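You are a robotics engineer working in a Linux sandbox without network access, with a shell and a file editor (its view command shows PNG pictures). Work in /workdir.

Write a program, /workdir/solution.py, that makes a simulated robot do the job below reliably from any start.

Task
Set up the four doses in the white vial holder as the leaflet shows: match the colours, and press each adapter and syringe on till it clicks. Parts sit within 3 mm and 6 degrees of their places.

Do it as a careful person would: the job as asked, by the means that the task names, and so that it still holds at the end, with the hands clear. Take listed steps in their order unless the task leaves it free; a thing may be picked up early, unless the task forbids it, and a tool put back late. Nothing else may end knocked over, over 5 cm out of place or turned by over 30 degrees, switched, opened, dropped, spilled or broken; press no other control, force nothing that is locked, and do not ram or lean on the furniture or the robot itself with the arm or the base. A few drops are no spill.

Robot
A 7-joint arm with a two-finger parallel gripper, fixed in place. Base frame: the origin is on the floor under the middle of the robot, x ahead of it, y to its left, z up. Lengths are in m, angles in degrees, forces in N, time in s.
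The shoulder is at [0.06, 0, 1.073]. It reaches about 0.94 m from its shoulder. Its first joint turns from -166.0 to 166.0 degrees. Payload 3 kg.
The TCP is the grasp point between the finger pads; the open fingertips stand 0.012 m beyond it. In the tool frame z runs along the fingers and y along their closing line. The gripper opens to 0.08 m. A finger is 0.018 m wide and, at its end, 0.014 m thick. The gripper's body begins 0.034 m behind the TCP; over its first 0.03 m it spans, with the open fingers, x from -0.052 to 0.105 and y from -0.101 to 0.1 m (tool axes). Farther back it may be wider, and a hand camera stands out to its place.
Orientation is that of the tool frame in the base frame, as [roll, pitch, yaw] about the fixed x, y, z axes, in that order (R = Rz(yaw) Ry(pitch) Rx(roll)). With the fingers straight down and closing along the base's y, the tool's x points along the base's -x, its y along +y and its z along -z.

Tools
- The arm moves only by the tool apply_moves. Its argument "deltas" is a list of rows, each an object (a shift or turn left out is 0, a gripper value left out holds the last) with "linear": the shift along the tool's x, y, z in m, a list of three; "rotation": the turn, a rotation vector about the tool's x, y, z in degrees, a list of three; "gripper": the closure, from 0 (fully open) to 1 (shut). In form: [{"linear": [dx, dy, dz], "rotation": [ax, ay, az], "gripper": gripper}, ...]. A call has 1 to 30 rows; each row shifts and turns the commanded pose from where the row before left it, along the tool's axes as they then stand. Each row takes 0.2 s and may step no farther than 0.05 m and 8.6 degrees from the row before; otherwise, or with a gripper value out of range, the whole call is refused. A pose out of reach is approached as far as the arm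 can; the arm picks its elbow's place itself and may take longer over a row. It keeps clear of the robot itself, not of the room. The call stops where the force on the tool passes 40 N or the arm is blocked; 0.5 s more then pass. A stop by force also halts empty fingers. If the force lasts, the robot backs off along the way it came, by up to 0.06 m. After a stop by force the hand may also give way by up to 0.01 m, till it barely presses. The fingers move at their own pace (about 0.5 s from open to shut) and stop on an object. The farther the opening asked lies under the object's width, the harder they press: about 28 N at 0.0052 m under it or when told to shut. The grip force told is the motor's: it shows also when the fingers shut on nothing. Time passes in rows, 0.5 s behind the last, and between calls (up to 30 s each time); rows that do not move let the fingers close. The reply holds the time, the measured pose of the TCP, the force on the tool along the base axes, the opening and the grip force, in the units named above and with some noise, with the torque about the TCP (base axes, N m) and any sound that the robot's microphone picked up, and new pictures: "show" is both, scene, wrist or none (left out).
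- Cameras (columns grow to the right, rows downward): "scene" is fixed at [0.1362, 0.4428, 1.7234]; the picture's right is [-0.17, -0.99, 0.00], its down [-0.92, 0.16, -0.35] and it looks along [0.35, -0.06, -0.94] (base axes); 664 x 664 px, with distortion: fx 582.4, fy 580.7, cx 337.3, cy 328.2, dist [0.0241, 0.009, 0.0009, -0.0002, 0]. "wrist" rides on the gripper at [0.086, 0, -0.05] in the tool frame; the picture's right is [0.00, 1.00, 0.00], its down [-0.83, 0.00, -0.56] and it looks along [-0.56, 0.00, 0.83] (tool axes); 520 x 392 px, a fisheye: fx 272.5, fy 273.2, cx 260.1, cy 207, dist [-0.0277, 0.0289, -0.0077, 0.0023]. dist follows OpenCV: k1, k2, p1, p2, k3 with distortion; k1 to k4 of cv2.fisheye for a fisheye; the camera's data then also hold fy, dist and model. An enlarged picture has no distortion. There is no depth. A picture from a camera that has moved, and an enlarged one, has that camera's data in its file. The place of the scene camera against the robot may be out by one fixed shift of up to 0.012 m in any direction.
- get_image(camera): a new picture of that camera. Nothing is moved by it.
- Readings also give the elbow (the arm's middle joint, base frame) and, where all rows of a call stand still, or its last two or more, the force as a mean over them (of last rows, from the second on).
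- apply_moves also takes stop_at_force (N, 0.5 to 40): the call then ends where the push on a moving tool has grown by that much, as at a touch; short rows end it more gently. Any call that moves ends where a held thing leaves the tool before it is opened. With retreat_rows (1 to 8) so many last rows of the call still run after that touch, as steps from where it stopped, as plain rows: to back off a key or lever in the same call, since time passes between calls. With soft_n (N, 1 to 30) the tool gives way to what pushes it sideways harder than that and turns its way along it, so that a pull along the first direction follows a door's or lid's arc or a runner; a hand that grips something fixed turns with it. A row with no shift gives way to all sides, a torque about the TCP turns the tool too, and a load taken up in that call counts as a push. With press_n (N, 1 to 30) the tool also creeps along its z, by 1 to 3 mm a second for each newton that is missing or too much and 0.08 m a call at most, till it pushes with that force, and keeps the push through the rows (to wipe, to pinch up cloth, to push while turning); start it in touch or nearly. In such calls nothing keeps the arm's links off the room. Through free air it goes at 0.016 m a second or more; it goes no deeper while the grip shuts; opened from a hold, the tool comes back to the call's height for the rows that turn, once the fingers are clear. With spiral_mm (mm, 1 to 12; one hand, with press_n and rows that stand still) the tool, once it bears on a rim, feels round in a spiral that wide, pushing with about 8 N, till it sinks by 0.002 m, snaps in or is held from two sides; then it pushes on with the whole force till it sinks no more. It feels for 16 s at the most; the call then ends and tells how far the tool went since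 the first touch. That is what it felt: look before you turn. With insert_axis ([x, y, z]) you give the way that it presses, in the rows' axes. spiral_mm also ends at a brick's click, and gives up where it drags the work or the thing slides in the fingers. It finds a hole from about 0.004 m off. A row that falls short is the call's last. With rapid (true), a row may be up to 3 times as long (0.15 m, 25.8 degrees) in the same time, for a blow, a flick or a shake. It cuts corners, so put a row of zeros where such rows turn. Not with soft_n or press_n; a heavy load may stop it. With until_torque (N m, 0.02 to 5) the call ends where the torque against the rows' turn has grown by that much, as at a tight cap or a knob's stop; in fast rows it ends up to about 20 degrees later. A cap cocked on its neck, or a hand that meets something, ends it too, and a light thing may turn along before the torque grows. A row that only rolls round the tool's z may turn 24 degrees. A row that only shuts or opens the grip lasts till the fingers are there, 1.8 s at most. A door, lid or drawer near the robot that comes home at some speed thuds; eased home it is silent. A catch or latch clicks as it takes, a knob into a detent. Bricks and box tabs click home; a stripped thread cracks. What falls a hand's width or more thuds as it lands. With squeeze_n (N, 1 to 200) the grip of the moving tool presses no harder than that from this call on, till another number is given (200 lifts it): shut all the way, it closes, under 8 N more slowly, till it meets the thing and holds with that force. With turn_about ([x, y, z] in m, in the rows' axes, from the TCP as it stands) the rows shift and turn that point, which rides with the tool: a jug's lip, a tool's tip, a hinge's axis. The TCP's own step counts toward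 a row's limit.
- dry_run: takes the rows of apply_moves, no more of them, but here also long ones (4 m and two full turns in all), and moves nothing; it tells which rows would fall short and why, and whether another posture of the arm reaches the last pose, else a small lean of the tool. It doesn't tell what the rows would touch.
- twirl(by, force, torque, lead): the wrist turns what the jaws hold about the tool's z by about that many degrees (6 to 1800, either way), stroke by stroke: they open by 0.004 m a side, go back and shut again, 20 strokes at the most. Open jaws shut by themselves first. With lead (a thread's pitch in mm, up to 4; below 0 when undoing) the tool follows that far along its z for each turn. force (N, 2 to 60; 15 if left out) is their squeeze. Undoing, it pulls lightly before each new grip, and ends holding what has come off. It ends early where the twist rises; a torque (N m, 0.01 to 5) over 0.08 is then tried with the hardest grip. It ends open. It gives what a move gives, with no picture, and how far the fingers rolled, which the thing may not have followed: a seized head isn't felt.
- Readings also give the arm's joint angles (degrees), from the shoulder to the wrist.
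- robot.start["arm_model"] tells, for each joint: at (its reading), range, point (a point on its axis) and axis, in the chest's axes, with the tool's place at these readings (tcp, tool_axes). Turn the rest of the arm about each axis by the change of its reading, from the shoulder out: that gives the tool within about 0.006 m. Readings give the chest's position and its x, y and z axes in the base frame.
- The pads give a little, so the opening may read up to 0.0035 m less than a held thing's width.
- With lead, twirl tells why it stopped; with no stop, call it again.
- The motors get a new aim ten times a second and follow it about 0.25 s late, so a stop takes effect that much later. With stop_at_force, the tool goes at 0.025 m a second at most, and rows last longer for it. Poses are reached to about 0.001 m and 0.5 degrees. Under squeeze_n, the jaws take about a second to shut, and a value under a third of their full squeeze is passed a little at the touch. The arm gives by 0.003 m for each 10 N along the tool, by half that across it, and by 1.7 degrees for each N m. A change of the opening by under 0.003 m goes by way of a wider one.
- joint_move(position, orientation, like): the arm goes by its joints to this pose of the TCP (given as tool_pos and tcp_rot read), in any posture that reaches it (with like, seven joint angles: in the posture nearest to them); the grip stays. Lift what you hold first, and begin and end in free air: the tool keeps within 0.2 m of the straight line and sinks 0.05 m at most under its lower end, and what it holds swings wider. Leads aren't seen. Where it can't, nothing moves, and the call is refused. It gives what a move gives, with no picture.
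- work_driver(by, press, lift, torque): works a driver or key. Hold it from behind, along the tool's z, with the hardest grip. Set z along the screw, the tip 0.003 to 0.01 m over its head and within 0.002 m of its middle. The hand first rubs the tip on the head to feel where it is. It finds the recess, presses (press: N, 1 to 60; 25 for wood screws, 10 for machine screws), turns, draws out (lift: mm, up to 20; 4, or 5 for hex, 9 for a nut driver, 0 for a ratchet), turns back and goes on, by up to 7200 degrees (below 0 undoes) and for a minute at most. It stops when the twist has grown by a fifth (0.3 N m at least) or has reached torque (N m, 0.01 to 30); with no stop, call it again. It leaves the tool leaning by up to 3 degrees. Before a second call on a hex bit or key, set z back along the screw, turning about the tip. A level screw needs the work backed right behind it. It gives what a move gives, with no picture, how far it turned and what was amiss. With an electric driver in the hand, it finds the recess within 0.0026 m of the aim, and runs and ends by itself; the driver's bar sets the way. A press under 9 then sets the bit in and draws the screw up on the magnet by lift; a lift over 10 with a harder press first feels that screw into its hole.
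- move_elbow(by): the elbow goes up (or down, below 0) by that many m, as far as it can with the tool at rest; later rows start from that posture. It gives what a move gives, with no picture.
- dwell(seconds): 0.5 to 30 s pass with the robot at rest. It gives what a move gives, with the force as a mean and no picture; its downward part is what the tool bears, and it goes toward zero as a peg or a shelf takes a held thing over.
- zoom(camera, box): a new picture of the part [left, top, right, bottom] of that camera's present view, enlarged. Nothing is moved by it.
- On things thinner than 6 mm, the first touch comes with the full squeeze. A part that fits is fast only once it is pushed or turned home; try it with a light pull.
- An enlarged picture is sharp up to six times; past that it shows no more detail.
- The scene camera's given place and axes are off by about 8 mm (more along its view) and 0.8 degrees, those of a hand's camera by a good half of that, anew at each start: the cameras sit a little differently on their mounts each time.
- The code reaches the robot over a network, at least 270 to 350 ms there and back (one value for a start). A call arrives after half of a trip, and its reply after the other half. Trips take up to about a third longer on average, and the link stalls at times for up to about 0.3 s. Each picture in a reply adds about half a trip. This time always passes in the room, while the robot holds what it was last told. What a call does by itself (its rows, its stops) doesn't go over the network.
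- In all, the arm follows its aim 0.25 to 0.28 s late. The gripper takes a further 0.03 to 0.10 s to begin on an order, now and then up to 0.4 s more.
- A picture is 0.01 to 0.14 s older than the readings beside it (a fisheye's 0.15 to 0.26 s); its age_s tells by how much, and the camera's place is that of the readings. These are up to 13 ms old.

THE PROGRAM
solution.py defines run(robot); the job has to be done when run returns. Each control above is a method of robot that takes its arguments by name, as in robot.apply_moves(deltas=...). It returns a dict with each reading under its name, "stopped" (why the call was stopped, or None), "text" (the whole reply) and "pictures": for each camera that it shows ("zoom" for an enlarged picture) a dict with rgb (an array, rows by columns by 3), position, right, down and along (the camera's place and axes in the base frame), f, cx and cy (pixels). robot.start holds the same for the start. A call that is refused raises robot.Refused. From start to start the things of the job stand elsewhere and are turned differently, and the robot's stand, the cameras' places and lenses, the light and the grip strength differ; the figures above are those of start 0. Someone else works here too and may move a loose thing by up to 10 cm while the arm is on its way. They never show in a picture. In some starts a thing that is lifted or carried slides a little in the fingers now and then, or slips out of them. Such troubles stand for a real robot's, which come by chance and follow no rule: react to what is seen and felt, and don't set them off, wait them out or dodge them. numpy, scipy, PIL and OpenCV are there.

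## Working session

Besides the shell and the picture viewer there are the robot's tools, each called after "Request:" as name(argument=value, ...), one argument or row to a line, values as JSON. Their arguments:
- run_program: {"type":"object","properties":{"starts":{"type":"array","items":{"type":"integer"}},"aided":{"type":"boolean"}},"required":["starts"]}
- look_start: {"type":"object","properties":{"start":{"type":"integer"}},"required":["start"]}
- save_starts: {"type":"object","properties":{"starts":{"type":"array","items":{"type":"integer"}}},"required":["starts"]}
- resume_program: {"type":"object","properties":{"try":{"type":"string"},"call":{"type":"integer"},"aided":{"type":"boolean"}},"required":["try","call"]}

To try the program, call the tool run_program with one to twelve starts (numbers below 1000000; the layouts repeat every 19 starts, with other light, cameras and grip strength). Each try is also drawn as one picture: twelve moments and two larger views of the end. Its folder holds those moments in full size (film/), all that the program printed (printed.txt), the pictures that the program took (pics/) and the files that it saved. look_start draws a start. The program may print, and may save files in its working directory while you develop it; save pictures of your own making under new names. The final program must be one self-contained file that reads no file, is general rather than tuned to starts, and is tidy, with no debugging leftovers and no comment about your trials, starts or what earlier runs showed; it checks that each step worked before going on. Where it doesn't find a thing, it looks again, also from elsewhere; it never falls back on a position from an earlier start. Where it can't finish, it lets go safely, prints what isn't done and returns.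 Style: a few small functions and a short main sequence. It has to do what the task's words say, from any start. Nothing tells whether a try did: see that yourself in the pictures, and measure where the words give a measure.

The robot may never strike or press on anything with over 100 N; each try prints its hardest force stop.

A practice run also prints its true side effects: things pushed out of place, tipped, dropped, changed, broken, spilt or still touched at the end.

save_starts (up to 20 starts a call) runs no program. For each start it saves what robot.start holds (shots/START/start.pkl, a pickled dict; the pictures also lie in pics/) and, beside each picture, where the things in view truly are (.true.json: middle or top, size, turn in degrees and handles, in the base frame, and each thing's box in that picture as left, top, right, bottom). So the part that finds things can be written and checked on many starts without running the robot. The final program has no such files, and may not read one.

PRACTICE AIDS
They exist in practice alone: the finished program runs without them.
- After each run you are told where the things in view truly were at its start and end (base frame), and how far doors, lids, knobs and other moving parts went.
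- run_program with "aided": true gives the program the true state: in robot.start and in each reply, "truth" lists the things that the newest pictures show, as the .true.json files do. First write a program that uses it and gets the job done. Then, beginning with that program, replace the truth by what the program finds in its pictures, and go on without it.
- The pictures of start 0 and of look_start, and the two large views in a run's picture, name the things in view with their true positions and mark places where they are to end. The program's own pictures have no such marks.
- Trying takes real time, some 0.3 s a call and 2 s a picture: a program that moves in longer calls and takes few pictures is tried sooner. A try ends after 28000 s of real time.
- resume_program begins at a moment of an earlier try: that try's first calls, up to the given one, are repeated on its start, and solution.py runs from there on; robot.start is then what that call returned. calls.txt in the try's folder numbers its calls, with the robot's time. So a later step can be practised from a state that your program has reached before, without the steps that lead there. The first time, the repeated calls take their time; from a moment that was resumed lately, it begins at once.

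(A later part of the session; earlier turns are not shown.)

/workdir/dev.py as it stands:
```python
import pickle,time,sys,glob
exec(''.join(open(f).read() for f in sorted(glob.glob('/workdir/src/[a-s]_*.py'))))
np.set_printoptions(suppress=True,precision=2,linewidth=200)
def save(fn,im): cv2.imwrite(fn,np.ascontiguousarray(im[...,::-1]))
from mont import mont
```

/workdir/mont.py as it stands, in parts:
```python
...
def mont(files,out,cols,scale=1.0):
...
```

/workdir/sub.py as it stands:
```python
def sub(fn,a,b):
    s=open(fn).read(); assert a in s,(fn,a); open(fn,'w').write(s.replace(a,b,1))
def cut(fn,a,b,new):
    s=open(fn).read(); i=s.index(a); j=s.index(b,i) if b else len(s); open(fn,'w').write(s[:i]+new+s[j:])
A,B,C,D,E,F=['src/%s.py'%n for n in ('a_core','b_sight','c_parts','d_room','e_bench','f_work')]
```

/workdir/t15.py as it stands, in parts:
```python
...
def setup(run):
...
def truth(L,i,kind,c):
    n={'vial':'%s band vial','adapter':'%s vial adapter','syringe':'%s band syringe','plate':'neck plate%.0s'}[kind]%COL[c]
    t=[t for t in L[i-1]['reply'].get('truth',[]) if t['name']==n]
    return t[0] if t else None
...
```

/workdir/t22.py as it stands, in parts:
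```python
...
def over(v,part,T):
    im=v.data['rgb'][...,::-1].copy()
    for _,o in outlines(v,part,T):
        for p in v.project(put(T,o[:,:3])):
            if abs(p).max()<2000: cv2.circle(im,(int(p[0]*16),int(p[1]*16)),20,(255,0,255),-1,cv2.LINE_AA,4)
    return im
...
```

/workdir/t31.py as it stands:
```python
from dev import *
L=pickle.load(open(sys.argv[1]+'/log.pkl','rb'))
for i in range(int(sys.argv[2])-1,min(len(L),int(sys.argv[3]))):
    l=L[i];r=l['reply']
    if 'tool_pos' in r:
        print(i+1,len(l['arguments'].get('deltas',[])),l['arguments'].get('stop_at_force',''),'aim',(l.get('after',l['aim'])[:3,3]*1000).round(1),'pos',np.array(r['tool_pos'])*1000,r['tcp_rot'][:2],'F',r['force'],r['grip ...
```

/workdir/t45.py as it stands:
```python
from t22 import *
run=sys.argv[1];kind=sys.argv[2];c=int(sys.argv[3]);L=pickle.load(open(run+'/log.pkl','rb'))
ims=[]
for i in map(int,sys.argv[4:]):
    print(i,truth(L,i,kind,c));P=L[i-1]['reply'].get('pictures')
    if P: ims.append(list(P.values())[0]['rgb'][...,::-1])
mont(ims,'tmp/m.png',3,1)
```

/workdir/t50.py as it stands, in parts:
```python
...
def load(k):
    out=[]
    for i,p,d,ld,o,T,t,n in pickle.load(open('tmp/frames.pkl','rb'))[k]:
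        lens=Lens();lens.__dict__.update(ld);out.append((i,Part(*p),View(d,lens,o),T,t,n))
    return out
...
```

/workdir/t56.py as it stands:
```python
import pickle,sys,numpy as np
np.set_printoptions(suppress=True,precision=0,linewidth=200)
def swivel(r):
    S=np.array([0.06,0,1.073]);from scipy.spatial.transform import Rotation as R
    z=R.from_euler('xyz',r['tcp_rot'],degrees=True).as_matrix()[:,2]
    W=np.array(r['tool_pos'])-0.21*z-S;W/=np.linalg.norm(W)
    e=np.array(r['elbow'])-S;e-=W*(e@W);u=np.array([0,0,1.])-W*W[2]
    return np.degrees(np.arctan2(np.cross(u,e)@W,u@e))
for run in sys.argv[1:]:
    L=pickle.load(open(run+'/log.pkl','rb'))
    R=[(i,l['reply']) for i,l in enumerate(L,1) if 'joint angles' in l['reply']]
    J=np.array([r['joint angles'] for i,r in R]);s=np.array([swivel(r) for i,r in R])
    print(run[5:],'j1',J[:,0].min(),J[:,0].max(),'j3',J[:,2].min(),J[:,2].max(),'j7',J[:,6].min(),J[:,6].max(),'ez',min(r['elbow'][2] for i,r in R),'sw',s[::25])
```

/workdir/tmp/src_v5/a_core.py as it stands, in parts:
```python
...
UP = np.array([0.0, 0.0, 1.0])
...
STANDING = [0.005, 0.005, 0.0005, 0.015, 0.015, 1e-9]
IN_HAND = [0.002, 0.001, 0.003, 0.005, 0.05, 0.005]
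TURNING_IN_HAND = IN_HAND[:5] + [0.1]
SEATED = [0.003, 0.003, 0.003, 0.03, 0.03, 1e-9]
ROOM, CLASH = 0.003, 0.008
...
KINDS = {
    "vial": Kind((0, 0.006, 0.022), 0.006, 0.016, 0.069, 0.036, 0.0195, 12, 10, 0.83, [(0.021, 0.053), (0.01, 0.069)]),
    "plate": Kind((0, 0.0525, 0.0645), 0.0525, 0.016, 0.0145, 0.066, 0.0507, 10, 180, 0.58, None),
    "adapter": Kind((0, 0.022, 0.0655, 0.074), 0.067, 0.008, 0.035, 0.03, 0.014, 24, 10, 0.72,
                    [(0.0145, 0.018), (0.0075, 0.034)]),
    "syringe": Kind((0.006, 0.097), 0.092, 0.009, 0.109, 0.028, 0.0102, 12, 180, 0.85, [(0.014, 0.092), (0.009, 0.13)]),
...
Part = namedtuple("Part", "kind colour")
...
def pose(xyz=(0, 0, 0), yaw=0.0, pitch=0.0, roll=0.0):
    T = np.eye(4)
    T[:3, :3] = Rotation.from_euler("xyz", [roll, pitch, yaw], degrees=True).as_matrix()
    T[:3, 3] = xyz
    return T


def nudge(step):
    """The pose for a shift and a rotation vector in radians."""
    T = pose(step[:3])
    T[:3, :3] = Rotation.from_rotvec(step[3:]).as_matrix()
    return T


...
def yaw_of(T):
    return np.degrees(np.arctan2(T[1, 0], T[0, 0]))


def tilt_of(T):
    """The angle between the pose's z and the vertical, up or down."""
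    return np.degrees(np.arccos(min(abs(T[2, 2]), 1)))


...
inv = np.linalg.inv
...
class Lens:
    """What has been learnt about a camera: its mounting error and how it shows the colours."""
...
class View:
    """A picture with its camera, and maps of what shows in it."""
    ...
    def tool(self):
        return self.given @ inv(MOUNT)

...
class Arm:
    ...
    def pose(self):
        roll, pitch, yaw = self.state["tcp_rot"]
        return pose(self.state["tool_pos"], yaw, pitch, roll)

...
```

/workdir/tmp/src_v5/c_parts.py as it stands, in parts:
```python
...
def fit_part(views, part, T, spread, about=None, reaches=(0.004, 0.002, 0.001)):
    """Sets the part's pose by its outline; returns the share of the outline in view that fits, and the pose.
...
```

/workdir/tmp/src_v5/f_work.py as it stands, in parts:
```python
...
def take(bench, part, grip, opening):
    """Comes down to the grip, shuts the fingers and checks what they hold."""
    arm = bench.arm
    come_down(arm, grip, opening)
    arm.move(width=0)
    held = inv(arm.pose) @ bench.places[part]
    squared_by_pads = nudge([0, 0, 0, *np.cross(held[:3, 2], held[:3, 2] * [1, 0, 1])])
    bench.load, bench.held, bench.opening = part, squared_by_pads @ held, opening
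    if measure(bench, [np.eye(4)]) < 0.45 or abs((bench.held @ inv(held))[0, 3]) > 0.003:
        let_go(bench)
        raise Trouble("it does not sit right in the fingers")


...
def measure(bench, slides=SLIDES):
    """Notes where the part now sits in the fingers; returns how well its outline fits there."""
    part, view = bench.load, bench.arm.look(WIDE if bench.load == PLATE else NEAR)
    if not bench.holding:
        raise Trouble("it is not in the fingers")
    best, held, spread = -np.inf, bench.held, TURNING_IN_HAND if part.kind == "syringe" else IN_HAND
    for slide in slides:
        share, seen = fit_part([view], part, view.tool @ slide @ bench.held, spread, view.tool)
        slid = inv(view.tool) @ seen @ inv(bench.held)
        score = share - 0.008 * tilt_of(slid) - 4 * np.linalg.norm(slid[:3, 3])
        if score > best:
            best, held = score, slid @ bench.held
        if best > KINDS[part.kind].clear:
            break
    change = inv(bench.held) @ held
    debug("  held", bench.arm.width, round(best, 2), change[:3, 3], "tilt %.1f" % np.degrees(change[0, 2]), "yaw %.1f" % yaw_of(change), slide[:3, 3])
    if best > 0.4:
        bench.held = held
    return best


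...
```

```bash
cd /workdir; cat > t57.py <<'EOF'
from t56 import swivel
EOF
python3 - <<'EOF'
import sys; sys.argv=['x']
exec(open('/workdir/t56.py').read())
for run,a,b in (('033_start68',205,252),('033_start74',205,245)):
    L=pickle.load(open('/workdir/runs/%s/log.pkl'%run,'rb'))
    last=None
    for i in range(a,b):
        r=L[i-1]['reply']
        if 'joint angles' in r:
            s=swivel(r)
            if last is None or abs(s-last)>3: print(i,np.array(r['tool_pos'])*1000,r['tcp_rot'],r['joint angles'],round(s))
            last=s
    print()
EOF
grep -E "pick|carry" runs/033_start68/notes.txt | tail -12;  python3 -c "
import pickle
print(pickle.load(open('/workdir/shots/0/start.pkl','rb'))['arm_model'])"
```

```text
206 [407. 448. 867.] [179.8, -0.1, 154.9] [93.2, 27.5, -40.9, 122.6, 28.7, 39.3, 57.8] -20
215 [390. 261. 824.] [179.7, 0.0, 164.9] [86.4, 14.4, -42.5, 150.8, 29.0, 20.6, 32.6] -12
226 [451. 407. 869.] [179.5, 0.9, 164.8] [89.2, 27.3, -42.7, 123.7, 29.0, 38.3, 41.8] -20
235 [ 273.  443. 1008.] [179.9, 10.0, -160.0] [108.6, -10.5, -42.4, 139.2, -20.9, 43.5, 60.9] 8
237 [ 358.  358. 1009.] [179.9, 10.1, -110.1] [109.6, -26.1, -60.5, 145.0, -29.0, 42.2, 0.6] 24
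239 [619. 399. 906.] [-179.9, 0.2, -46.9] [163.6, -69.1, -103.8, 89.5, -68.3, 77.2, -65.0] 67
242 [618. 402. 881.] [179.7, -0.1, -47.5] [163.8, -74.7, -101.8, 88.9, -74.1, 79.3, -63.0] 73

206 [373. 345. 867.] [179.8, 1.3, -124.6] [81.9, 9.3, -32.6, 144.8, 12.0, 26.6, -16.4] -6
214 [373. 343. 880.] [179.7, -0.6, -125.0] [84.8, 7.3, -36.2, 143.9, 8.9, 31.1, -13.8] -5
234 [418. 299. 880.] [-179.5, 0.3, -85.1] [86.2, 8.6, -44.8, 144.2, 12.1, 29.7, -63.8] -7
235 [ 240.  338. 1009.] [-179.8, 10.1, -160.0] [72.6, -28.1, -9.0, 158.2, -16.6, 43.7, 55.9] 4
237 [ 324.  253. 1008.] [-179.7, 10.0, -110.2] [76.2, -39.1, -37.0, 161.7, -26.4, 44.7, -7.9] 22
239 [557. 291. 906.] [180.0, -0.1, -39.5] [152.8, -34.2, -119.5, 119.2, -39.9, 49.9, -83.8] 32
241 [560. 290. 889.] [180.0, -0.1, -39.5] [152.2, -38.3, -119.0, 118.4, -44.9, 50.5, -81.2] 35

[141]   carry -180 0.0141
[154] pick adapter 0 -80 0 0 0.0242
[165]   carry -80 0.0139
[174] pick adapter 1 -90 0 0 0.0140
[185]   carry -90 0.0157
[194] pick adapter 2 -160 0 0 0.0121
[205]   carry -160 0.0152
[214] pick adapter 3 -150 0 0 0.0200
[225]   carry -150 0.0173
[238] pick syringe 0 -2 0 0 0.0040
[249]   carry 0 0.0893
[250]   carry -2 0.0046
{'at': [78.06, -27.46, 0.19, 148.28, 0.1, 59.19, 78.18], 'range': [[-164.0, 164.0], [-99.0, 99.0], [-164.0, 164.0], [6.0, 174.0], [-164.0, 164.0], [-33.0, 179.0], [-209.0, 119.0]], 'point': [[0.06, 0.0, 0.0], [0.06, 0.0, 0.0], [0.0298, -0.1426, 0.2804], [0.0447, -0.0709, 0.3184], [0.1208, 0.2933, 0.1926], [0.1208, 0.2933, 0.1926], [0.1388, 0.3794, 0.0856]], 'axis': [[0.0, 0.0, 1.0], [-0.9784, 0.2069, 0.0], [-0.0954, -0.4512, 0.8873], [-0.979, 0.204, -0.0015], [0.176, 0.8406, -0.5122], [-0.9788, 0.2049, 0.0], [0.0, 0.0, -1.0]], 'slides': [False, False, False, False, False, False, False], 'tcp': [0.1389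, 0.3794, -0.0144], 'tool_axes': [[-1.0, 0.0, 0.0], [0.0, 1.0, 0.0], [0.0, 0.0, -1.0]]}
```

```bash
cd /workdir; sed -n '/pick syringe 2/,$p' runs/033_start70/notes.txt | grep -v stock | cut -c1-130 | head -64; echo; grep -B4 -A8 "TROUBLE" runs/033_start69/notes.txt | grep -v stock| cut -c1-130;  grep -A12 "pick adapter 3" runs/033_start69/notes.txt | tail -12| cut -c1-130; echo; grep -B4 TROUBLE runs/033_start76/notes.txt; python3 t31.py runs/033_start76 110 116
```

```text
[296] pick syringe 2 6 0 0 0.0130
[298]   hover 0.8036 [-0.3 -0.8  0.2] 1.7000
[305]   held 0.0100 0.9500 [ 1.6 -1.5 -0.7] tilt -0.9 yaw 1.3 [0. 0. 0.]
[306]   weight [-0.16, -0.13, 0.05]
[307]   held 0.0100 0.9400 [ 0.1  0.3 -0.1] tilt -0.1 yaw -1.4 [0. 0. 0.]
[307]   carry 0 0.0315
[309]   held 0.0100 0.9800 [0.  0.2 0. ] tilt 0.0 yaw -0.7 [0. 0. 0.]
[312]   over [-0.2  0.3]
[314]   held 0.0100 0.9700 [-0.  -0.2  0.1] tilt 0.1 yaw 0.3 [0. 0. 0.]
[314]   pressed [ 0.3  0.8 10.4] 0.3000 []
[316]   held 0.0100 0.9600 [ 0.   0.2 -0.1] tilt -0.1 yaw -0.2 [0. 0. 0.]
[319]   over [0.1 0.8]
[321]   held 0.0100 0.9700 [-0.  -0.1  0.1] tilt 0.1 yaw 0.1 [0. 0. 0.]
[321]   pressed [-1.   1.7 10.1] 0.4000 []
[323]   held 0.0100 0.9700 [ 0.   0.1 -0. ] tilt -0.1 yaw -0.3 [0. 0. 0.]
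[326]   over [0.2 0.6]
[328]   held 0.0100 0.9800 [-0.  -0.1  0. ] tilt 0.0 yaw 0.3 [0. 0. 0.]
[328]   pressed [ 0.6  0.4 10.2] 0.6000 []
[330]   held 0.0100 0.9700 [ 0.   0.1 -0. ] tilt -0.0 yaw -0.2 [0. 0. 0.]
[333]   over [ 0.4 -0.1]
[335]   held 0.0100 0.9700 [-0.1 -0.2  0.1] tilt 0.1 yaw 0.1 [0. 0. 0.]
[335]   pressed [-1.   0.5  9.8] 0.1000 []
[337]   held 0.0100 0.9700 [ 0.1  0.2 -0.1] tilt -0.1 yaw -0.1 [0. 0. 0.]
[340]   over [0.  0.1]
[342]   held 0.0100 0.9600 [-0.  -0.1  0.1] tilt 0.1 yaw 0.2 [0. 0. 0.]
[342]   pressed [1.9 1.  9.5] 0.4000 []
[344]   held 0.0100 0.9800 [ 0.   0.1 -0. ] tilt -0.0 yaw -0.3 [0. 0. 0.]
[347]   over [-0.4  0.8]
[349]   held 0.0100 0.9700 [-0.2 -0.3  0.1] tilt 0.1 yaw 0.1 [0. 0. 0.]
[349]   pressed [-3.4  0.7  9.3] 0.1000 []
[350] TROUBLE syringe 2 it would not go in
[350]   carry 6 0.0154
[352]   held 0.0100 0.9400 [ 0.   0.3 -0.1] tilt -0.1 yaw 0.3 [0. 0. 0.]
[355]   over [-0.1  0.7]
[357]   held 0.0100 0.9700 [0.1 0.3 0.1] tilt 0.0 yaw 2.7 [0. 0. 0.]
[357]   pressed [ 0.6 -0.7 -0.9] 0.3000 []
[375] pick syringe 2 -174 0 0 0.0132
[377]   hover 0.9018 [-5.9  0.4  0.2] 3.7000
[384]   held 0.0103 0.9900 [ 0.5  1.3 -0.3] tilt -1.0 yaw 0.9 [0. 0. 0.]
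[385]   weight [-0.06, 0.12, 0.27]
[386]   held 0.0103 0.9800 [-0.  -0.5  0. ] tilt 0.0 yaw -1.6 [0. 0. 0.]
[386]   carry -179 0.0215
[388]   held 0.0103 0.9300 [ 0.1 -0.3  0.2] tilt 0.1 yaw -0.9 [0. 0. 0.]
[391]   over [-0.7  0. ]
[393]   held 0.0103 0.4200 [8.6 2.4 1.7] tilt -1.4 yaw 4.4 [ 4.  0. 13.]
[393]   pressed [9.  2.4 1.4] 1.5000 ['snap']
[395] pick syringe 3 -174 0 0 0.0630
[397]   hover 0.8839 [ 0.1 -0.  -0. ] 0.1000
[404]   held 0.0103 0.9800 [-0.6 -0.3 -0.5] tilt -0.4 yaw 0.6 [0. 0. 0.]
[405]   weight [0.09, -0.13, 0.08]
[406]   held 0.0103 0.9900 [-0.  -0.   0.1] tilt 0.1 yaw -0.4 [0. 0. 0.]
[406]   carry -180 0.0295
[408]   held 0.0103 0.9600 [ 0.1 -0.2 -0.1] tilt -0.2 yaw 0.2 [0. 0. 0.]
[411]   over [ 0.8 -0.4]
[413]   held 0.0103 0.5600 [-2.   0.7 -0.3] tilt 0.5 yaw -0.9 [ 4.  0. 13.]
[413]   pressed [-2.4 -1.6 -0.8] 0.5000 ['snap']
[419]   seated syringe 0 0.4900 0.0018
[419]   seated syringe 1 0.6400 0.0012
[419]   seated syringe 2 0.6200 0.0025
[419]   seated syringe 3 0.5900 0.0025

[212]   pressed [-1.7 -0.  -0.6] 0.7000 ['snap']
[214] pick adapter 3 -90 0 0 0.0302
[216]   hover 0.9121 [0.5 1.3 0. ] 0.6000
[223]   held 0.0139 0.8000 [2.8 0.2 3. ] tilt 1.5 yaw -0.0 [0. 0. 0.]
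[225] TROUBLE adapter 3 it does not sit right in the fingers
[241] pick adapter 3 -90 0 0 0.0302
[243]   hover 0.9121 [0.5 0.6 0.2] 0.7000
[250]   held 0.0135 0.7400 [1.4 0.2 1.5] tilt 0.3 yaw -0.0 [0. 0. 0.]
[243]   hover 0.9121 [0.5 0.6 0.2] 0.7000
[250]   held 0.0135 0.7400 [1.4 0.2 1.5] tilt 0.3 yaw -0.0 [0. 0. 0.]
[251]   weight [0.03, 0.06, 0.05]
[252]   held 0.0135 0.9000 [-0.8 -0.1 -1.8] tilt -2.0 yaw -0.0 [0. 0. 0.]
[252]   carry -90 0.0135
[254]   held 0.0135 0.8400 [-0.6  0.1 -0.4] tilt 0.2 yaw 0.0 [0. 0. 0.]
[257]   over [-0.6  0.1]
[259]   held 0.0136 0.9100 [0.9 0.  0.2] tilt -1.3 yaw -0.0 [0. 0. 0.]
[259]   pressed [-0.1 -0.1 -0.6] 1.3000 ['snap']
[265]   seated adapter 0 0.8000 0.0010
[265]   seated adapter 1 0.8400 0.0008
[265]   seated adapter 2 0.8600 0.0016

[108]   seated vial 3 0.7600 0.0016
[110] plate 0.9565 [533.2 576.9 740. ] -43.6875 [0.  1.1 0. ]
[110]   across -0.0021
[110]   along 0.0087 -89 0 [-0.   0.  17.5]
[116] TROUBLE plate None the hand met something on its way down
111 8  aim [533.2 576.9 792.5] pos [534.8 577.7 790.4] [179.9, -0.1] F [1.1, 0.7, -0.3] 0.0481 0.0  
112 3  aim [533.2 576.9 792.5] pos [534.8 577.6 790.5] [179.9, -0.1] F [-0.1, -0.7, 0.0] 0.0481 0.1  
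113 2 5 aim [533.2 576.9 783.2] pos [531.8 576.2 783.3] [179.9, -0.1] F [0.0, -0.1, 0.1] 0.0481 0.1  
114 2 5 aim [533.2 576.9 775.9] pos [533.1 577.1 775.8] [-179.6, -0.2] F [0.0, 0.9, 0.1] 0.0481 0.1  
115 2 5 aim [533.2 576.9 768.5] pos [533.2 577.3 768.8] [179.9, -0.1] F [-0.7, -0.1, 0.4] 0.0481 0.1  
116 5 4 aim [532.7 577.3 764.7] pos [532.7 577.3 764.7] [179.9, -0.1] F [-0.1, -0.3, 0.3] 0.0481 0.0 stopped in row 4: the force on the tool changed by as much a 
```

```bash
cd /workdir; python3 t31.py runs/033_start70 310 313; python3 t31.py runs/033_start70 320 320;python3 t31.py runs/033_start70 327 327; python3 t31.py runs/033_start70 334 334; python3 t31.py runs/033_start70 391 392; python3 - <<'EOF'
import pickle,re,glob,numpy as np
L=pickle.load(open('/workdir/runs/033_start70/log.pkl','rb'))
for i in (309,314,321,328,335,388,393):
    print(i,[(t['name'][:16],t['centre'],t['tilt']) for t in L[i-1]['reply'].get('truth',[]) if t['name'].startswith('green')])
print(open('/workdir/runs/033_start70/notes.txt').readline())
rows={}
for f in glob.glob('/workdir/runs/033*/notes.txt')+glob.glob('/workdir/runs/02[23]*/notes.txt'):
    kind=None
    for ln in open(f):
        m=re.search(r'\] (pick (\w+)|plate)',ln)
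        if m: kind=m[2] or 'plate'
        k=re.search(r'held (\S+) (\S+) \[(.*?)\] tilt (\S+)',ln)
        if k and '033' in f: rows.setdefault(kind,[]).append(float(k[2]))
for k,v in rows.items(): print(k,len(v),np.sort(v)[:8],np.percentile(v,[5,50]))
EOF
grep -h "pressed" runs/033*/notes.txt | awk '{print}' | grep -v snap | sed 's/.*pressed \[//; s/\].*//' | awk '$3>3' | wc -l; python3 t45.py runs/033_start70 syringe 2 309 314 393
```

```text
310 2 5 aim [372.3 344.1 963.5] pos [372.4 343.6 963.5] [-179.8, -0.3] F [0.0, 0.6, -0.5] 0.01 38.9  
311 2 5 aim [372.3 344.1 958.6] pos [371.6 344.7 957.8] [-179.8, -0.3] F [0.3, 0.3, 0.9] 0.01 39.3  
312 2 5 aim [372.3 344.1 953.8] pos [372.1 344.4 954.2] [-179.7, -0.8] F [0.5, 0.3, -0.1] 0.01 39.2  
313 11 12 aim [372.5 344.9 952.1] pos [372.5 344.9 952.1] [-179.6, -0.8] F [-0.1, -0.1, 2.2] 0.01 39.9 stopped in row 4: the force on the tool changed by as much a 
320 11 12 aim [373.4 345.7 951.8] pos [373.4 345.7 951.8] [-179.8, -0.1] F [-0.6, -0.3, 2.4] 0.01 38.9 stopped in row 4: the force on the tool changed by as much a 
327 11 12 aim [374.  344.3 951.9] pos [374.  344.3 951.9] [179.8, -0.2] F [0.0, -0.2, 2.4] 0.01 38.8 stopped in row 4: the force on the tool changed by as much a 
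334 11 12 aim [371.8 345.3 951.5] pos [371.8 345.3 951.5] [-179.7, -0.6] F [0.0, 0.1, 2.3] 0.01 38.7 stopped in row 4: the force on the tool changed by as much a 
391 2 5 aim [371.8 344.7 952.5] pos [371.1 344.7 953.3] [179.4, 3.5] F [-0.7, 0.4, -1.2] 0.0103 39.0  
392 11 12 aim [371.2 344.6 940.2] pos [371.2 344.6 940.2] [179.5, 4.0] F [-0.2, 0.6, 2.4] 0.0103 39.4 stopped in row 8: the force on the tool changed by as much a snap
309 [('green band vial', [0.373, 0.343, 0.781], 0), ('green vial adapt', [0.375, 0.345, 0.825], 11), ('green band syrin', [0.373, 0.343, 0.924], 0)]
314 [('green band vial', [0.373, 0.343, 0.78], 0), ('green vial adapt', [0.375, 0.345, 0.825], 11), ('green band syrin', [0.373, 0.345, 0.908], 0)]
321 [('green band vial', [0.373, 0.343, 0.78], 0), ('green vial adapt', [0.375, 0.345, 0.825], 10), ('green band syrin', [0.373, 0.345, 0.907], 1)]
328 [('green band vial', [0.373, 0.343, 0.78], 0), ('green vial adapt', [0.375, 0.345, 0.825], 10), ('green band syrin', [0.374, 0.344, 0.908], 1)]
335 [('green band vial', [0.373, 0.343, 0.78], 0), ('green vial adapt', [0.374, 0.345, 0.825], 9), ('green band syrin', [0.372, 0.345, 0.907], 0)]
388 [('green band vial', [0.373, 0.343, 0.781], 0), ('green vial adapt', [0.374, 0.345, 0.825], 7), ('green band syrin', [0.371, 0.343, 0.923], 1)]
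393 [('green band vial', [0.373, 0.343, 0.781], 0), ('green vial adapt', [0.373, 0.343, 0.824], 1), ('green band syrin', [0.372, 0.344, 0.897], 1)]
[24] holder [350.7 365.8 740. ] -44.8981 0.0001 [ 2.4  1.1 -4.2 -1.9  1.4 -8.3] 0.9137

vial 192 [0.77 0.87 0.92 0.92 0.92 0.93 0.93 0.93] [0.93 0.98]
plate 92 [0.59 0.61 0.61 0.62 0.63 0.63 0.64 0.64] [0.63 0.72]
adapter 193 [0.72 0.73 0.73 0.73 0.73 0.74 0.74 0.76] [0.77 0.88]
syringe 196 [0.42 0.56 0.86 0.9  0.9  0.9  0.9  0.91] [0.91 0.97]
6
309 {'name': 'green band syringe', 'centre': [0.373, 0.343, 0.924], 'size': [0.028, 0.018, 0.13], 'yaw': -45.0, 'tilt': 0, 'foot_top_z': [0.859, 0.989]}
314 {'name': 'green band syringe', 'centre': [0.373, 0.345, 0.908], 'size': [0.028, 0.018, 0.13], 'yaw': -44.0, 'tilt': 0, 'foot_top_z': [0.843, 0.973]}
393 {'name': 'green band syringe', 'centre': [0.372, 0.344, 0.897], 'size': [0.028, 0.018, 0.13], 'yaw': -45.0, 'tilt': 1, 'foot_top_z': [0.832, 0.962]}
```

View /workdir/tmp/m.png

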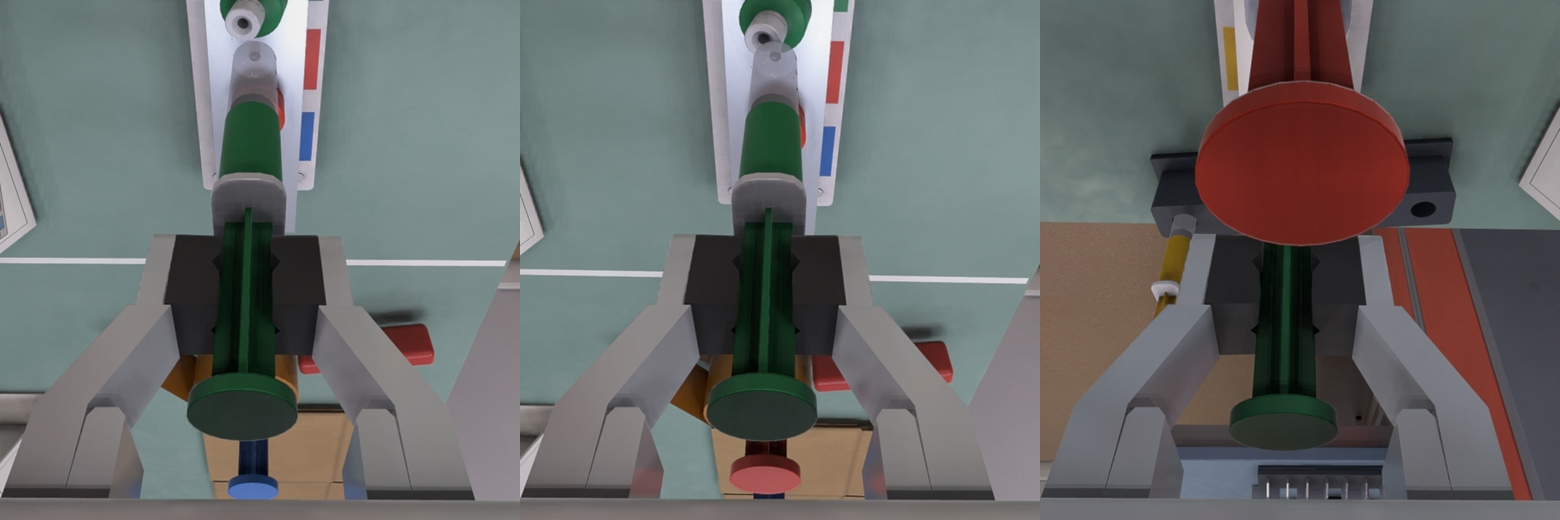

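```bash
cd /workdir; sed -n '/pick adapter 1/,/pick syringe 0/p' runs/033_start70/notes.txt | grep -v stock | cut -c1-130; python3 - <<'EOF'
import pickle
L=pickle.load(open('/workdir/runs/033_start70/log.pkl','rb'))
last=None
for i,l in enumerate(L,1):
    for t in l['reply'].get('truth',[]):
        if t['name']=='green vial adapter':
            s=(t['centre'],t.get('tilt'))
            if s!=last: print(i,l['reply'].get('time'),s)
            last=s
EOF
python3 t31.py runs/033_start70 206 213
```

```text
[174] pick adapter 1 -50 -10 0 0.0048
[176]   hover 0.9780 [ 0.3 -0.7  0.3] 0.5000
[183]   held 0.0137 0.8000 [1.4 0.1 0.9] tilt 0.8 yaw 0.0 [0. 0. 0.]
[184]   weight [0.0, -0.07, 0.0]
[185]   held 0.0137 0.8800 [-0.5  0.  -1. ] tilt -1.8 yaw -0.0 [0. 0. 0.]
[185]   carry -50 0.0164
[187]   held 0.0137 0.8200 [-0.4 -0.   0.3] tilt 1.3 yaw 0.0 [0. 0. 0.]
[190]   over [-0.2  0.4]
[192]   held 0.0137 0.8300 [ 0.7  0.1 -0.2] tilt -2.2 yaw -0.0 [0. 0. 0.]
[192]   pressed [0.9 0.6 0.1] 2.5000 ['snap']
[194] pick adapter 2 -90 -10 0 0.0054
[196]   hover 0.9341 [ 1.  -0.9  0.1] 0.4000
[203]   held 0.0139 0.9000 [0.4 0.9 0.4] tilt -0.2 yaw -0.0 [0. 0. 0.]
[204]   weight [0.15, -0.02, -0.01]
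[205]   held 0.0139 0.7700 [ 0.8 -0.1  1. ] tilt 1.4 yaw 0.0 [0. 0. 0.]
[205]   carry -90 0.0150
[207]   held 0.0139 0.7400 [ 0.1 -0.   1.5] tilt 4.0 yaw 0.0 [ 0.  0. -3.]
[210]   over [0.8 0.9]
[212]   held 0.0139 0.7200 [2.7 0.  0.5] tilt -5.3 yaw -0.0 [0. 0. 4.]
[212]   pressed [1.7 0.5 4.5] 5.4000 ['snap']
[214] pick adapter 3 -90 10 0 0.0525
[216]   hover 0.0000 [0. 0. 0.] 0.0000
[216] TROUBLE adapter 3 it is no longer where it was seen
[232] pick adapter 3 -100 10 0 0.0259
[234]   hover 0.9560 [ 1.4 -0.4  0. ] 0.5000
[241]   held 0.0138 0.8900 [ 0.6 -0.6 -0.2] tilt -1.2 yaw 0.0 [0. 0. 0.]
[242]   weight [-0.09, -0.08, 0.01]
[243]   held 0.0138 0.9200 [ 0.2 -0.1  0. ] tilt -0.3 yaw -0.0 [0. 0. 0.]
[243]   carry -130 0.0158
[245]   held 0.0138 0.9300 [-0.1  0.  -0. ] tilt 0.2 yaw 0.0 [0. 0. 0.]
[248]   over [ 0. -0.]
[250]   held 0.0136 0.8700 [1.3 0.3 1.2] tilt -1.7 yaw -0.0 [0. 0. 0.]
[250]   pressed [0.7 0.1 0.3] 1.1000 ['snap']
[256]   seated adapter 0 0.8200 0.0005
[256]   seated adapter 1 0.8400 0.0010
[256]   seated adapter 2 0.7700 0.0054
[256]   seated adapter 3 0.7100 0.0004
[256] pick syringe 0 6 0 0 0.0043
1 8.6 ([0.333, 0.303, 0.757], 0)
204 394.7 ([0.332, 0.303, 0.767], 0)
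206 399.1 ([0.373, 0.346, 0.848], 1)
207 None ([0.373, 0.345, 0.848], 1)
208 402.3 ([0.376, 0.346, 0.843], 5)
209 403.5 ([0.375, 0.346, 0.837], 5)
210 404.7 ([0.376, 0.347, 0.832], 5)
211 407.1 ([0.375, 0.345, 0.825], 12)
213 410.1 ([0.375, 0.345, 0.825], 11)
320 603.3 ([0.375, 0.345, 0.825], 10)
329 614.5 ([0.374, 0.345, 0.825], 10)
334 620.7 ([0.374, 0.345, 0.825], 9)
341 629.1 ([0.374, 0.345, 0.825], 8)
350 640.1 ([0.374, 0.345, 0.825], 7)
392 719.6 ([0.373, 0.343, 0.824], 1)
394 751.3 ([0.373, 0.344, 0.824], 1)
206 11  aim [373.7 344.9 868. ] pos [372.6 344.9 867.8] [-179.6, 9.0] F [0.2, -1.0, -0.1] 0.0139 39.4  
208 2 5 aim [375.5 346.6 862.3] pos [376.  346.6 862.4] [-179.9, 4.9] F [0.6, 0.5, 0.7] 0.0139 39.1  
209 2 5 aim [375.5 346.6 856.9] pos [375.9 346.5 856.7] [-179.9, 4.9] F [-0.1, 0.7, -0.7] 0.0139 39.1  
210 2 5 aim [375.5 346.6 851.4] pos [376.3 347.5 851.1] [-179.9, 4.9] F [-0.3, -0.5, 0.6] 0.0139 38.7  
211 10 24 aim [376.5 347.  844.4] pos [376.5 347.  844.4] [-179.7, 4.8] F [0.8, 0.7, 1.4] 0.0139 39.7 stopped in row 7: the force on the tool changed by as much a snap
213 1  aim [375.5 346.6 844.4] pos [375.9 346.  844.6] [-179.7, 4.8] F [-0.5, 0.6, 0.0] 0.0298 0.0  
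```

```bash
cd /workdir; cat t15.py | head -40; cat t43.py; cat mont.py
```

```text
from dev import *
COL=['blue','red','green','yellow']
def setup(run):
    L=pickle.load(open(run+'/log.pkl','rb'))
    lens=Lens();P=[l for l in L if l['control']=='get_image']
    near=[View(l['reply']['pictures']['wrist'],lens,0.08) for l in P[7:12]]
    import re
    m=re.search(r'holder \[(.*?)\] (\S+)',open(run+'/notes.txt').read())
    H=pose(np.array(m[1].split(),float)/1000,float(m[2]))
    H,_=calibrate(near,H);learn_colours(near,H)
    return L,lens,H
def truth(L,i,kind,c):
    n={'vial':'%s band vial','adapter':'%s vial adapter','syringe':'%s band syringe','plate':'neck plate%.0s'}[kind]%COL[c]
    t=[t for t in L[i-1]['reply'].get('truth',[]) if t['name']==n]
    return t[0] if t else None
def zoom(L,i,lens): return View(L[i-1]['reply']['pictures']['zoom'],lens,0.02)
if __name__=='__main__':
  L,lens,H=setup('runs/012_start15')
  for kind,items,g0 in(('vial',[(0,26,30),(1,39,43),(2,52,56),(3,65,69)],[0.021,0.029,0.046,0.00445,0.0685]),('adapter',[(0,104,108),(1,119,123),(2,134,138),(3,149,153)],[0.0145,0,0.0165,0.0075,0.034])):
    g=np.array(g0);V=[(c,zoom(L,i,lens),k) for c,a,b in items for k,i in enumerate((a,b))]
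    tr=np.array([truth(L,a,kind,c)['centre'][:2] for c,a,b in items]);xy=np.array([[t,t] for t in tr])
    def outl(v,T,g,c,k):
        lo,hi,si=band(v,T,*g[:3]);col=lens.colours[c];im=v.hue@col/(col@col)
        if kind=='vial': return [(im,lo),(im,hi),(im,si),(v.pale,circle([0,0,g[4]],g[3]))]
        return [(im,lo),(im,si)]+([(v.pale,circle([0,0,g[4]],-g[3]))] if k==0 else [])
    for reach in(0.003,0.0015,0.001):
        E=[]
        for c,v,k in V:
            T=pose((*xy[c,k],TABLE))
            for j,(im,o) in enumerate(outl(v,T,g,c,k)):
                o=o.copy();E.append((c,v,k,j,o,edges(v,im,T,o,reach)))
        def res(x,split=False):
            gg=g+x[:5];XY=xy+x[5:].reshape(4,2,2);R=[]
            for c,v,k,j,o,m in E:
                T=pose((*XY[c,k],TABLE));o[:]=outl(v,T,gg,c,k)[j][1];R.append(m(T))
            return R if split else np.concatenate(R+[(XY[:,0]-tr).ravel()*0.7,(XY[:,0]-XY[:,1])[:,0]*0])
        x=solve(res,[0.001]*5+[0.003]*16);R=res(x,True);g=g+x[:5];xy=xy+x[5:].reshape(4,2,2)
    print(kind,g*1000)
    for c in range(4):
        v=V[2*c+1][1];print(' ',c,'hover-truth',(xy[c,0]-tr[c])*1000,'grip-hover (tool)',v.tool[:2,:2].T@(xy[c,1]-xy[c,0])*1000,'in tool',put(inv(v.tool),(*xy[c,1],TABLE))*1000,[(len(r),round(float(np.median(abs(r)))*1000,2)) for e,r in zip(E,R) if e[0]==c and len(r)])
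from t22 import *
import dev,types,collections
HH={'vial':0.035,'adapter':0.017,'syringe':0.065,'plate':0.0065}
import t15
G=measure.__globals__;G['debug']=lambda *a:None
rng=np.random.default_rng(0);R=collections.defaultdict(list)
for run in sys.argv[1:]:
    L,lens,H=setup(run);kind=None;cur=None
    import re
    for ln in open(run+'/notes.txt'):
        m=re.search(r'\] pick (\w+) (\d)',ln)
        if m: cur=Part(m[1],int(m[2]))
        if re.search(r'\] plate ',ln): cur=PLATE
        m=re.search(r'\[(\d+)\]   held (\S+)',ln)
        if not m or rng.uniform()>(1 if cur==PLATE else 0.5): continue
        i=int(m[1]);t=truth(L,i,cur.kind,cur.colour or 0)
        if t is None or t['tilt']>3: continue
        v=View(L[i-1]['reply']['pictures']['zoom'],lens,float(m[2]))
        T=pose(np.array(t['centre'])-HH[cur.kind]*UP,t['yaw'] if cur==PLATE else yaw_of(v.tool))
        s,T=fit_part([v],cur,T,IN_HAND,v.tool);ref=inv(v.tool)@T
        slide=pose((rng.normal()*0.003,0,rng.uniform(-0.003,0.013)),pitch=rng.normal()*(5 if cur!=PLATE else 3))
        b=types.SimpleNamespace(load=cur,holding=True,held=inv(slide)@ref,arm=types.SimpleNamespace(look=lambda box:v,width=0.01))
        t0=time.time();s2=measure(b);e=inv(ref)@b.held
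        R[cur.kind].append((np.linalg.norm(e[:3,3])*1000,tilt_of(e),s,s2,time.time()-t0))
        if R[cur.kind][-1][0]>2.5: print(run[-8:],i,*cur,np.array(R[cur.kind][-1]),slide[:3,3]*1000,round(tilt_of(slide),1))
for k in R: print(k,len(R[k]),np.percentile(R[k],[50,90,100],axis=0).T[[0,1,4]].round(1).tolist())
import sys,cv2,numpy as np
def mont(files,out,cols,scale=1.0):
    ims=[cv2.imread(f) if isinstance(f,str) else f for f in files]
    ims=[cv2.resize(i,None,fx=scale,fy=scale,interpolation=cv2.INTER_AREA if scale<1 else cv2.INTER_CUBIC) for i in ims]
    h=max(i.shape[0] for i in ims);w=max(i.shape[1] for i in ims)
    rows=(len(ims)+cols-1)//cols
    M=np.zeros((rows*h,cols*w,3),np.uint8)
    for k,i in enumerate(ims):
        M[k//cols*h:k//cols*h+i.shape[0],k%cols*w:k%cols*w+i.shape[1]]=i
    cv2.imwrite(out,M)
if __name__=='__main__':
    mont(sys.argv[4:],sys.argv[1],int(sys.argv[2]),float(sys.argv[3]))
```

```bash
cd /workdir; cat > t58.py <<'EOF'
"""cache of in-hand pictures: per pick, the pose from the hover look and the pictures in the hand"""
from t22 import *
import re
def collect(run):
    L,lens,H=setup(run);out=[];cur=None
    for ln in open(run+'/notes.txt'):
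        m=re.search(r'\] pick (\w+) (\d)',ln)
        if m: cur=dict(run=run,part=Part(m[1],int(m[2])),lens=lens.__dict__,pics=[]);out.append(cur)
        if re.search(r'\] plate ',ln): cur=None
        if cur is None: continue
        m=re.search(r'\[(\d+)\]   hover (\S+)',ln)
        if m and float(m[2])>0.5:
            i=int(m[1]);v=View(L[i-1]['reply']['pictures']['zoom'],lens,0.06);p=cur['part'];t=truth(L,i,*p)
            if t is None: continue
            hh={'vial':0.035,'adapter':0.017,'syringe':0.065}[p.kind]
            s,T=fit_part([v],p,pose(np.array(t['centre'])-hh*UP,yaw_of(v.tool)),STANDING);cur['stands']=T
        m=re.search(r'\[(\d+)\]   held (\S+)',ln)
        if m and 'stands' in cur:
            i=int(m[1]);cur['pics'].append((i,L[i-1]['reply']['pictures']['zoom'],float(m[2]),truth(L,i,*cur['part'])))
    return [o for o in out if o['pics'] and o['part'].kind=='adapter']
if __name__=='__main__':
    R=[]
    for run in sys.argv[2:]: R+=collect(run)
    pickle.dump([{**r,'part':tuple(r['part'])} for r in R],open(sys.argv[1],'wb'))
EOF
export OMP_NUM_THREADS=1; (python3 t58.py tmp/ad1.pkl runs/033_start* &  python3 t58.py tmp/ad2.pkl runs/023_start{57,58,59,60,62,63,65,66} runs/022_start{50,51,52,54}; wait); ls -la tmp/ad?.pkl
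cat > t59.py <<'EOF'
from t22 import *
R=pickle.load(open('tmp/ad1.pkl','rb'))+pickle.load(open('tmp/ad2.pkl','rb'))
def prep(r):
    lens=Lens();lens.__dict__.update(r['lens']);V=[View(p,lens,w) for i,p,w,t in r['pics']]
    held=inv(V[0].tool)@r['stands'];held=nudge([0, 0, 0, *np.cross(held[:3, 2], held[:3, 2] * [1, 0, 1])])@held
    return Part(*r['part']),V,held
if __name__=='__main__':
  ims=[]
  for r in R:
    if r['run'].endswith('70') and r['part'][1]==2 or r['run'].endswith('69') and r['part'][1]==3 and r['pics'][0][0]>230:
        part,V,held=prep(r)
        for v in V[:4]:
            s,T=fit_part([v],part,v.tool@held,[0.0005,0.001,0.0005,0.005,0.008,0.005],v.tool);print(s,(inv(v.tool@held)@T)[:3,3]*1000)
            ims.append(over(v,part,T)[40:330,120:400])
  mont(ims,'tmp/m.png',4,1.4)
EOF
python3 t59.py
```

```text
-rw-r--r-- 1 agent agent 156683648 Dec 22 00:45 tmp/ad1.pkl
-rw-r--r-- 1 agent agent 217566726 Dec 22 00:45 tmp/ad2.pkl
0.8131868131868132 [0.26 0.63 0.53]
0.945054945054945 [0.17 0.47 0.18]
0.8901098901098901 [-0.15  0.55  0.16]
0.967032967032967 [0.51 0.59 0.42]
0.8791208791208791 [0.44 0.35 0.36]
0.8351648351648352 [0.63 0.24 0.42]
0.7802197802197802 [-0.56  0.34 -0.13]
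0.7142857142857143 [1.42 0.52 0.57]
```

View /workdir/tmp/m.png

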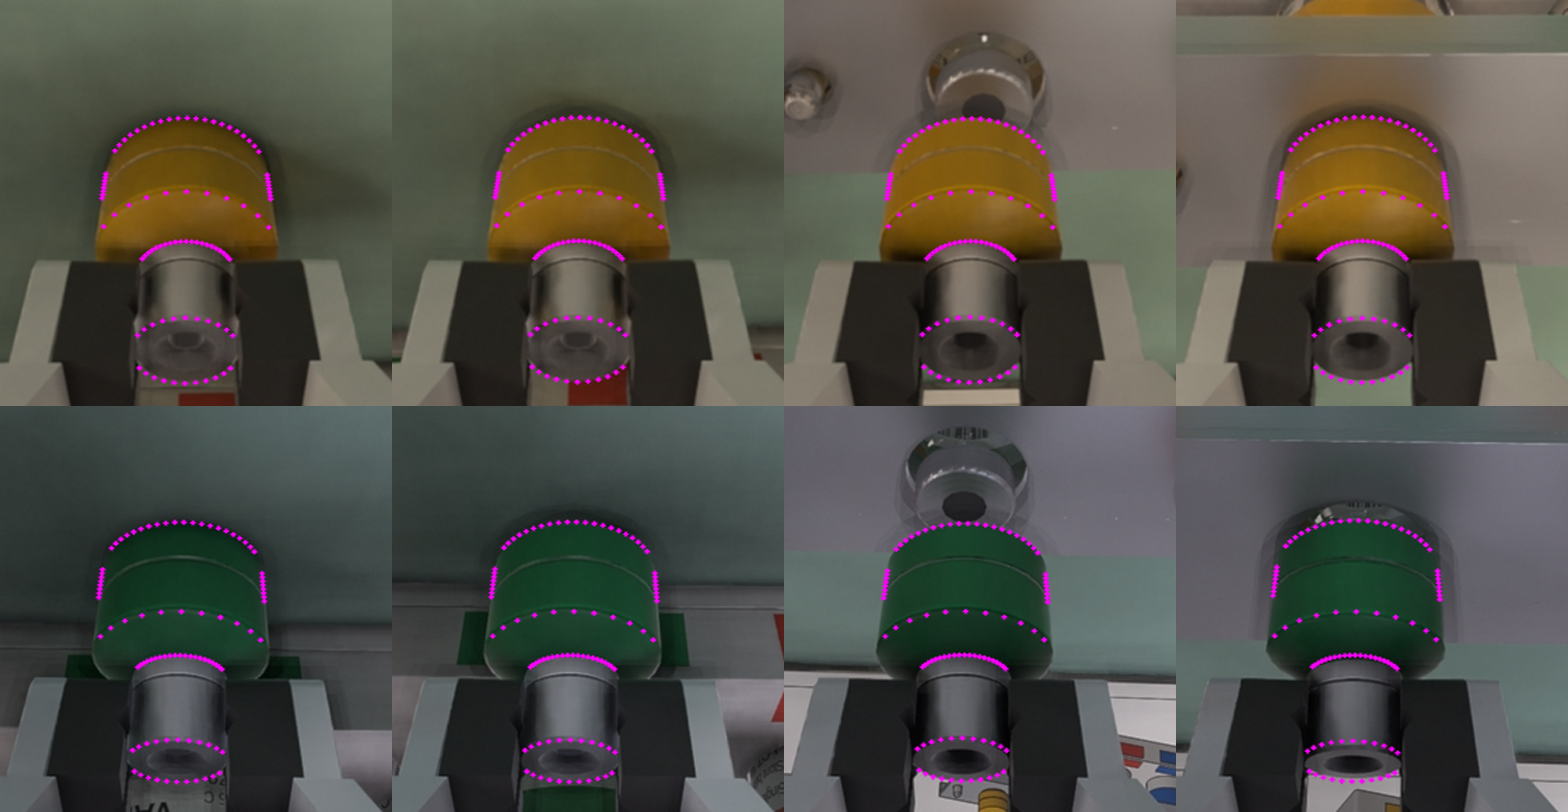

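```bash
cd /workdir; cat > t60.py <<'EOF'
from t59 import *
rng=np.random.default_rng(0)
FIRM=[0.0004,0.001,0.0004,0.005,0.006,0.005]
S=[];D=[];B=[]
for r in R:
    part,V,held=prep(r)
    for k,v in enumerate(V[:4]):
        s,T=fit_part([v],part,v.tool@held,FIRM,v.tool,(0.002,0.001));d=inv(v.tool@held)@T
        S.append((k,s,*d[:3,3]*1000,tilt_of(d)))
        if s<0.68: print(r['run'],r['pics'][k][0],k,round(s,2),r['pics'][k][3] and r['pics'][k][3]['tilt'])
        if k==2:
            for j,sl in enumerate([pose((0,0,0.002)),pose((0.002,0,0)),pose((0.002,0,-0.002)),pose((-0.002,0,0.002)),pose((-0.003,0,0.003)),pose(pitch=4),pose(pitch=-4),pose((0,0,0.004))]):
                B.append((j,fit_part([v],part,v.tool@inv(sl)@held,FIRM,v.tool,(0.002,0.001))[0]))
S=np.array(S);B=np.array(B)
for k in range(4):
    s=S[S[:,0]==k];print(k,len(s),np.percentile(s[:,1],[0,2,10,50]),s[:,2:].mean(0),s[:,2:].std(0))
for j in range(8): print(j,np.percentile(B[B[:,0]==j,1],[10,50,90,100]))
EOF
OMP_NUM_THREADS=1 python3 t60.py
```

```text
runs/033_start70 212 3 0.6 12
runs/033_start71 232 3 0.67 1
runs/033_start72 192 3 0.64 2
runs/033_start75 171 3 0.53 5
runs/033_start75 191 3 0.66 3
runs/023_start59 172 3 0.65 4
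runs/023_start59 232 3 0.55 3
runs/023_start60 185 3 0.66 3
runs/023_start60 205 3 0.64 3
runs/023_start60 225 3 0.55 4
runs/023_start62 232 3 0.45 4
runs/023_start63 226 3 0.56 4
runs/023_start65 151 3 0.64 2
runs/023_start65 171 3 0.66 2
runs/023_start66 212 3 0.59 4
runs/022_start51 229 2 0.65 3
runs/022_start52 201 2 0.41 6
runs/022_start52 239 2 0.38 2
runs/022_start54 184 2 0.65 3
0 102 [0.73 0.77 0.84 0.91] [ 0.17 -0.04  0.29  0.34] [0.22 0.93 0.28 0.12]
1 101 [0.76 0.77 0.85 0.92] [ 0.17 -0.06  0.25  0.38] [0.28 0.96 0.28 0.13]
2 101 [0.38 0.65 0.78 0.88] [-0.05 -0.04  0.19  0.32] [0.36 0.9  0.42 0.18]
3 85 [0.45 0.54 0.64 0.84] [0.36 0.03 0.57 0.57] [0.38 0.82 0.51 0.2 ]
0 [0.78 0.87 0.92 0.96]
1 [0.7  0.86 0.92 0.95]
2 [0.6  0.81 0.9  0.92]
3 [0.7  0.79 0.86 0.9 ]
4 [0.59 0.71 0.81 0.89]
5 [0.54 0.62 0.73 0.91]
6 [0.53 0.73 0.89 0.93]
7 [0.21 0.31 0.52 0.89]
```

```bash
cd /workdir; cat > e17.py <<'EOF'
from sub import *
sub(A,'''IN_HAND = [0.002, 0.001, 0.003, 0.005, 0.05, 0.005]
TURNING_IN_HAND = IN_HAND[:5] + [0.1]
''','''IN_HAND = {"vial": [0.002, 0.001, 0.003, 0.005, 0.05, 0.005], "plate": [0.002, 0.001, 0.003, 0.005, 0.05, 0.005],
           "adapter": [0.0005, 0.001, 0.0005, 0.005, 0.006, 0.005], "syringe": [0.002, 0.001, 0.003, 0.005, 0.05, 0.1]}
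''')
sub(F,'''    best, held, spread = -np.inf, bench.held, TURNING_IN_HAND if part.kind == "syringe" else IN_HAND
''','''    best, held, clear = -np.inf, bench.held, KINDS[part.kind].clear
''')
sub(F,'view.tool @ slide @ bench.held, spread, view.tool)','view.tool @ slide @ bench.held, IN_HAND[part.kind], view.tool)')
sub(F,'if best > KINDS[part.kind].clear:','if best > clear:')
sub(F,'    if best > 0.4:','    if best > clear - 0.2:')
sub(F,'[0, 3]) > 0.003:','[0, 3]) > 0.004:')
EOF
python3 e17.py; cat > t61.py <<'EOF'
from t59 import *
import types
G=measure.__globals__;G['debug']=lambda *a:None
rng=np.random.default_rng(0)
S=[];B=[]
for r in R[int(sys.argv[1])::2]:
    part,V,held=prep(r)
    b=types.SimpleNamespace(load=part,holding=True,held=held,arm=types.SimpleNamespace(width=0.01))
    for k,v in enumerate(V[:3]):
        b.arm.look=lambda box:v
        s=measure(b,[np.eye(4)]) if k==0 else measure(b);d=inv(held)@b.held
        if k==2: S.append((s,*d[:3,3]*1000,tilt_of(d)))
        if k==2 and (abs(d[[0,2],3]).max()>0.0015 or tilt_of(d)>2): print(r['run'],r['pics'][k][0],np.array(S[-1]))
    ref=b.held;a=rng.uniform(0,np.pi);sl=pose(np.array([np.cos(a),0,np.sin(a)])*rng.uniform(0.002,0.006),pitch=rng.normal()*2)
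    b.held=inv(sl)@ref;s=measure(b);d=inv(ref)@b.held;B.append((s,np.linalg.norm(d[:3,3])*1000,abs(d[0,3])*1000,tilt_of(d)))
S=np.array(S);print(len(S),np.percentile(S[:,0],[0,2,10,50]),S[:,1:].mean(0),S[:,1:].std(0));print(np.percentile(B,[50,80,90,100],axis=0).T)
EOF
export OMP_NUM_THREADS=1; python3 t61.py 0 > tmp/o0 & python3 t61.py 1 > tmp/o1; wait; cat tmp/o0 tmp/o1; for k in vial plate adapter syringe; do echo $k $(cat runs/033*/notes.txt runs/023*/notes.txt | grep "seated $k" | awk '{print $NF}' | sort -n | tail -6); done
```

```text
runs/022_start52 220 [0.85 0.95 0.26 1.54 1.07]
51 [0.74 0.79 0.82 0.89] [0.1  0.14 0.23 0.68] [0.39 0.96 0.43 0.27]
[[0.81 0.88 0.89 0.94]
 [1.13 2.14 2.72 4.98]
 [0.69 1.3  1.52 3.04]
 [1.01 2.08 2.45 3.51]]
runs/033_start71 167 [ 0.82 -0.6  -2.44  1.89  0.62]
runs/022_start51 229 [0.89 2.15 0.65 1.69 1.31]
runs/022_start52 201 [ 0.8   4.72 -1.44  4.71  1.23]
runs/022_start52 239 [ 0.76  1.35 -0.81  2.55  1.34]
runs/022_start54 184 [ 0.82  1.01 -0.34  1.52  1.19]
runs/022_start54 222 [0.87 0.42 0.49 1.62 0.76]
50 [0.75 0.75 0.8  0.88] [ 0.17 -0.22  0.35  0.68] [0.83 0.91 0.88 0.29]
[[0.81 0.86 0.88 0.93]
 [1.15 1.83 2.45 5.63]
 [0.59 1.18 1.46 2.97]
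 [1.31 2.   2.43 3.32]]
vial 1.8000 1.8000 2.1000 2.7000 2.7000 2.9000
plate 0.3000 0.3000 0.4000 0.5000 0.7000 4.7000
adapter 1.8000 1.9000 2.0000 2.2000 2.5000 3.5000
syringe 0.6000 0.6000 0.9000 0.9000 1.4000 1.8000
```

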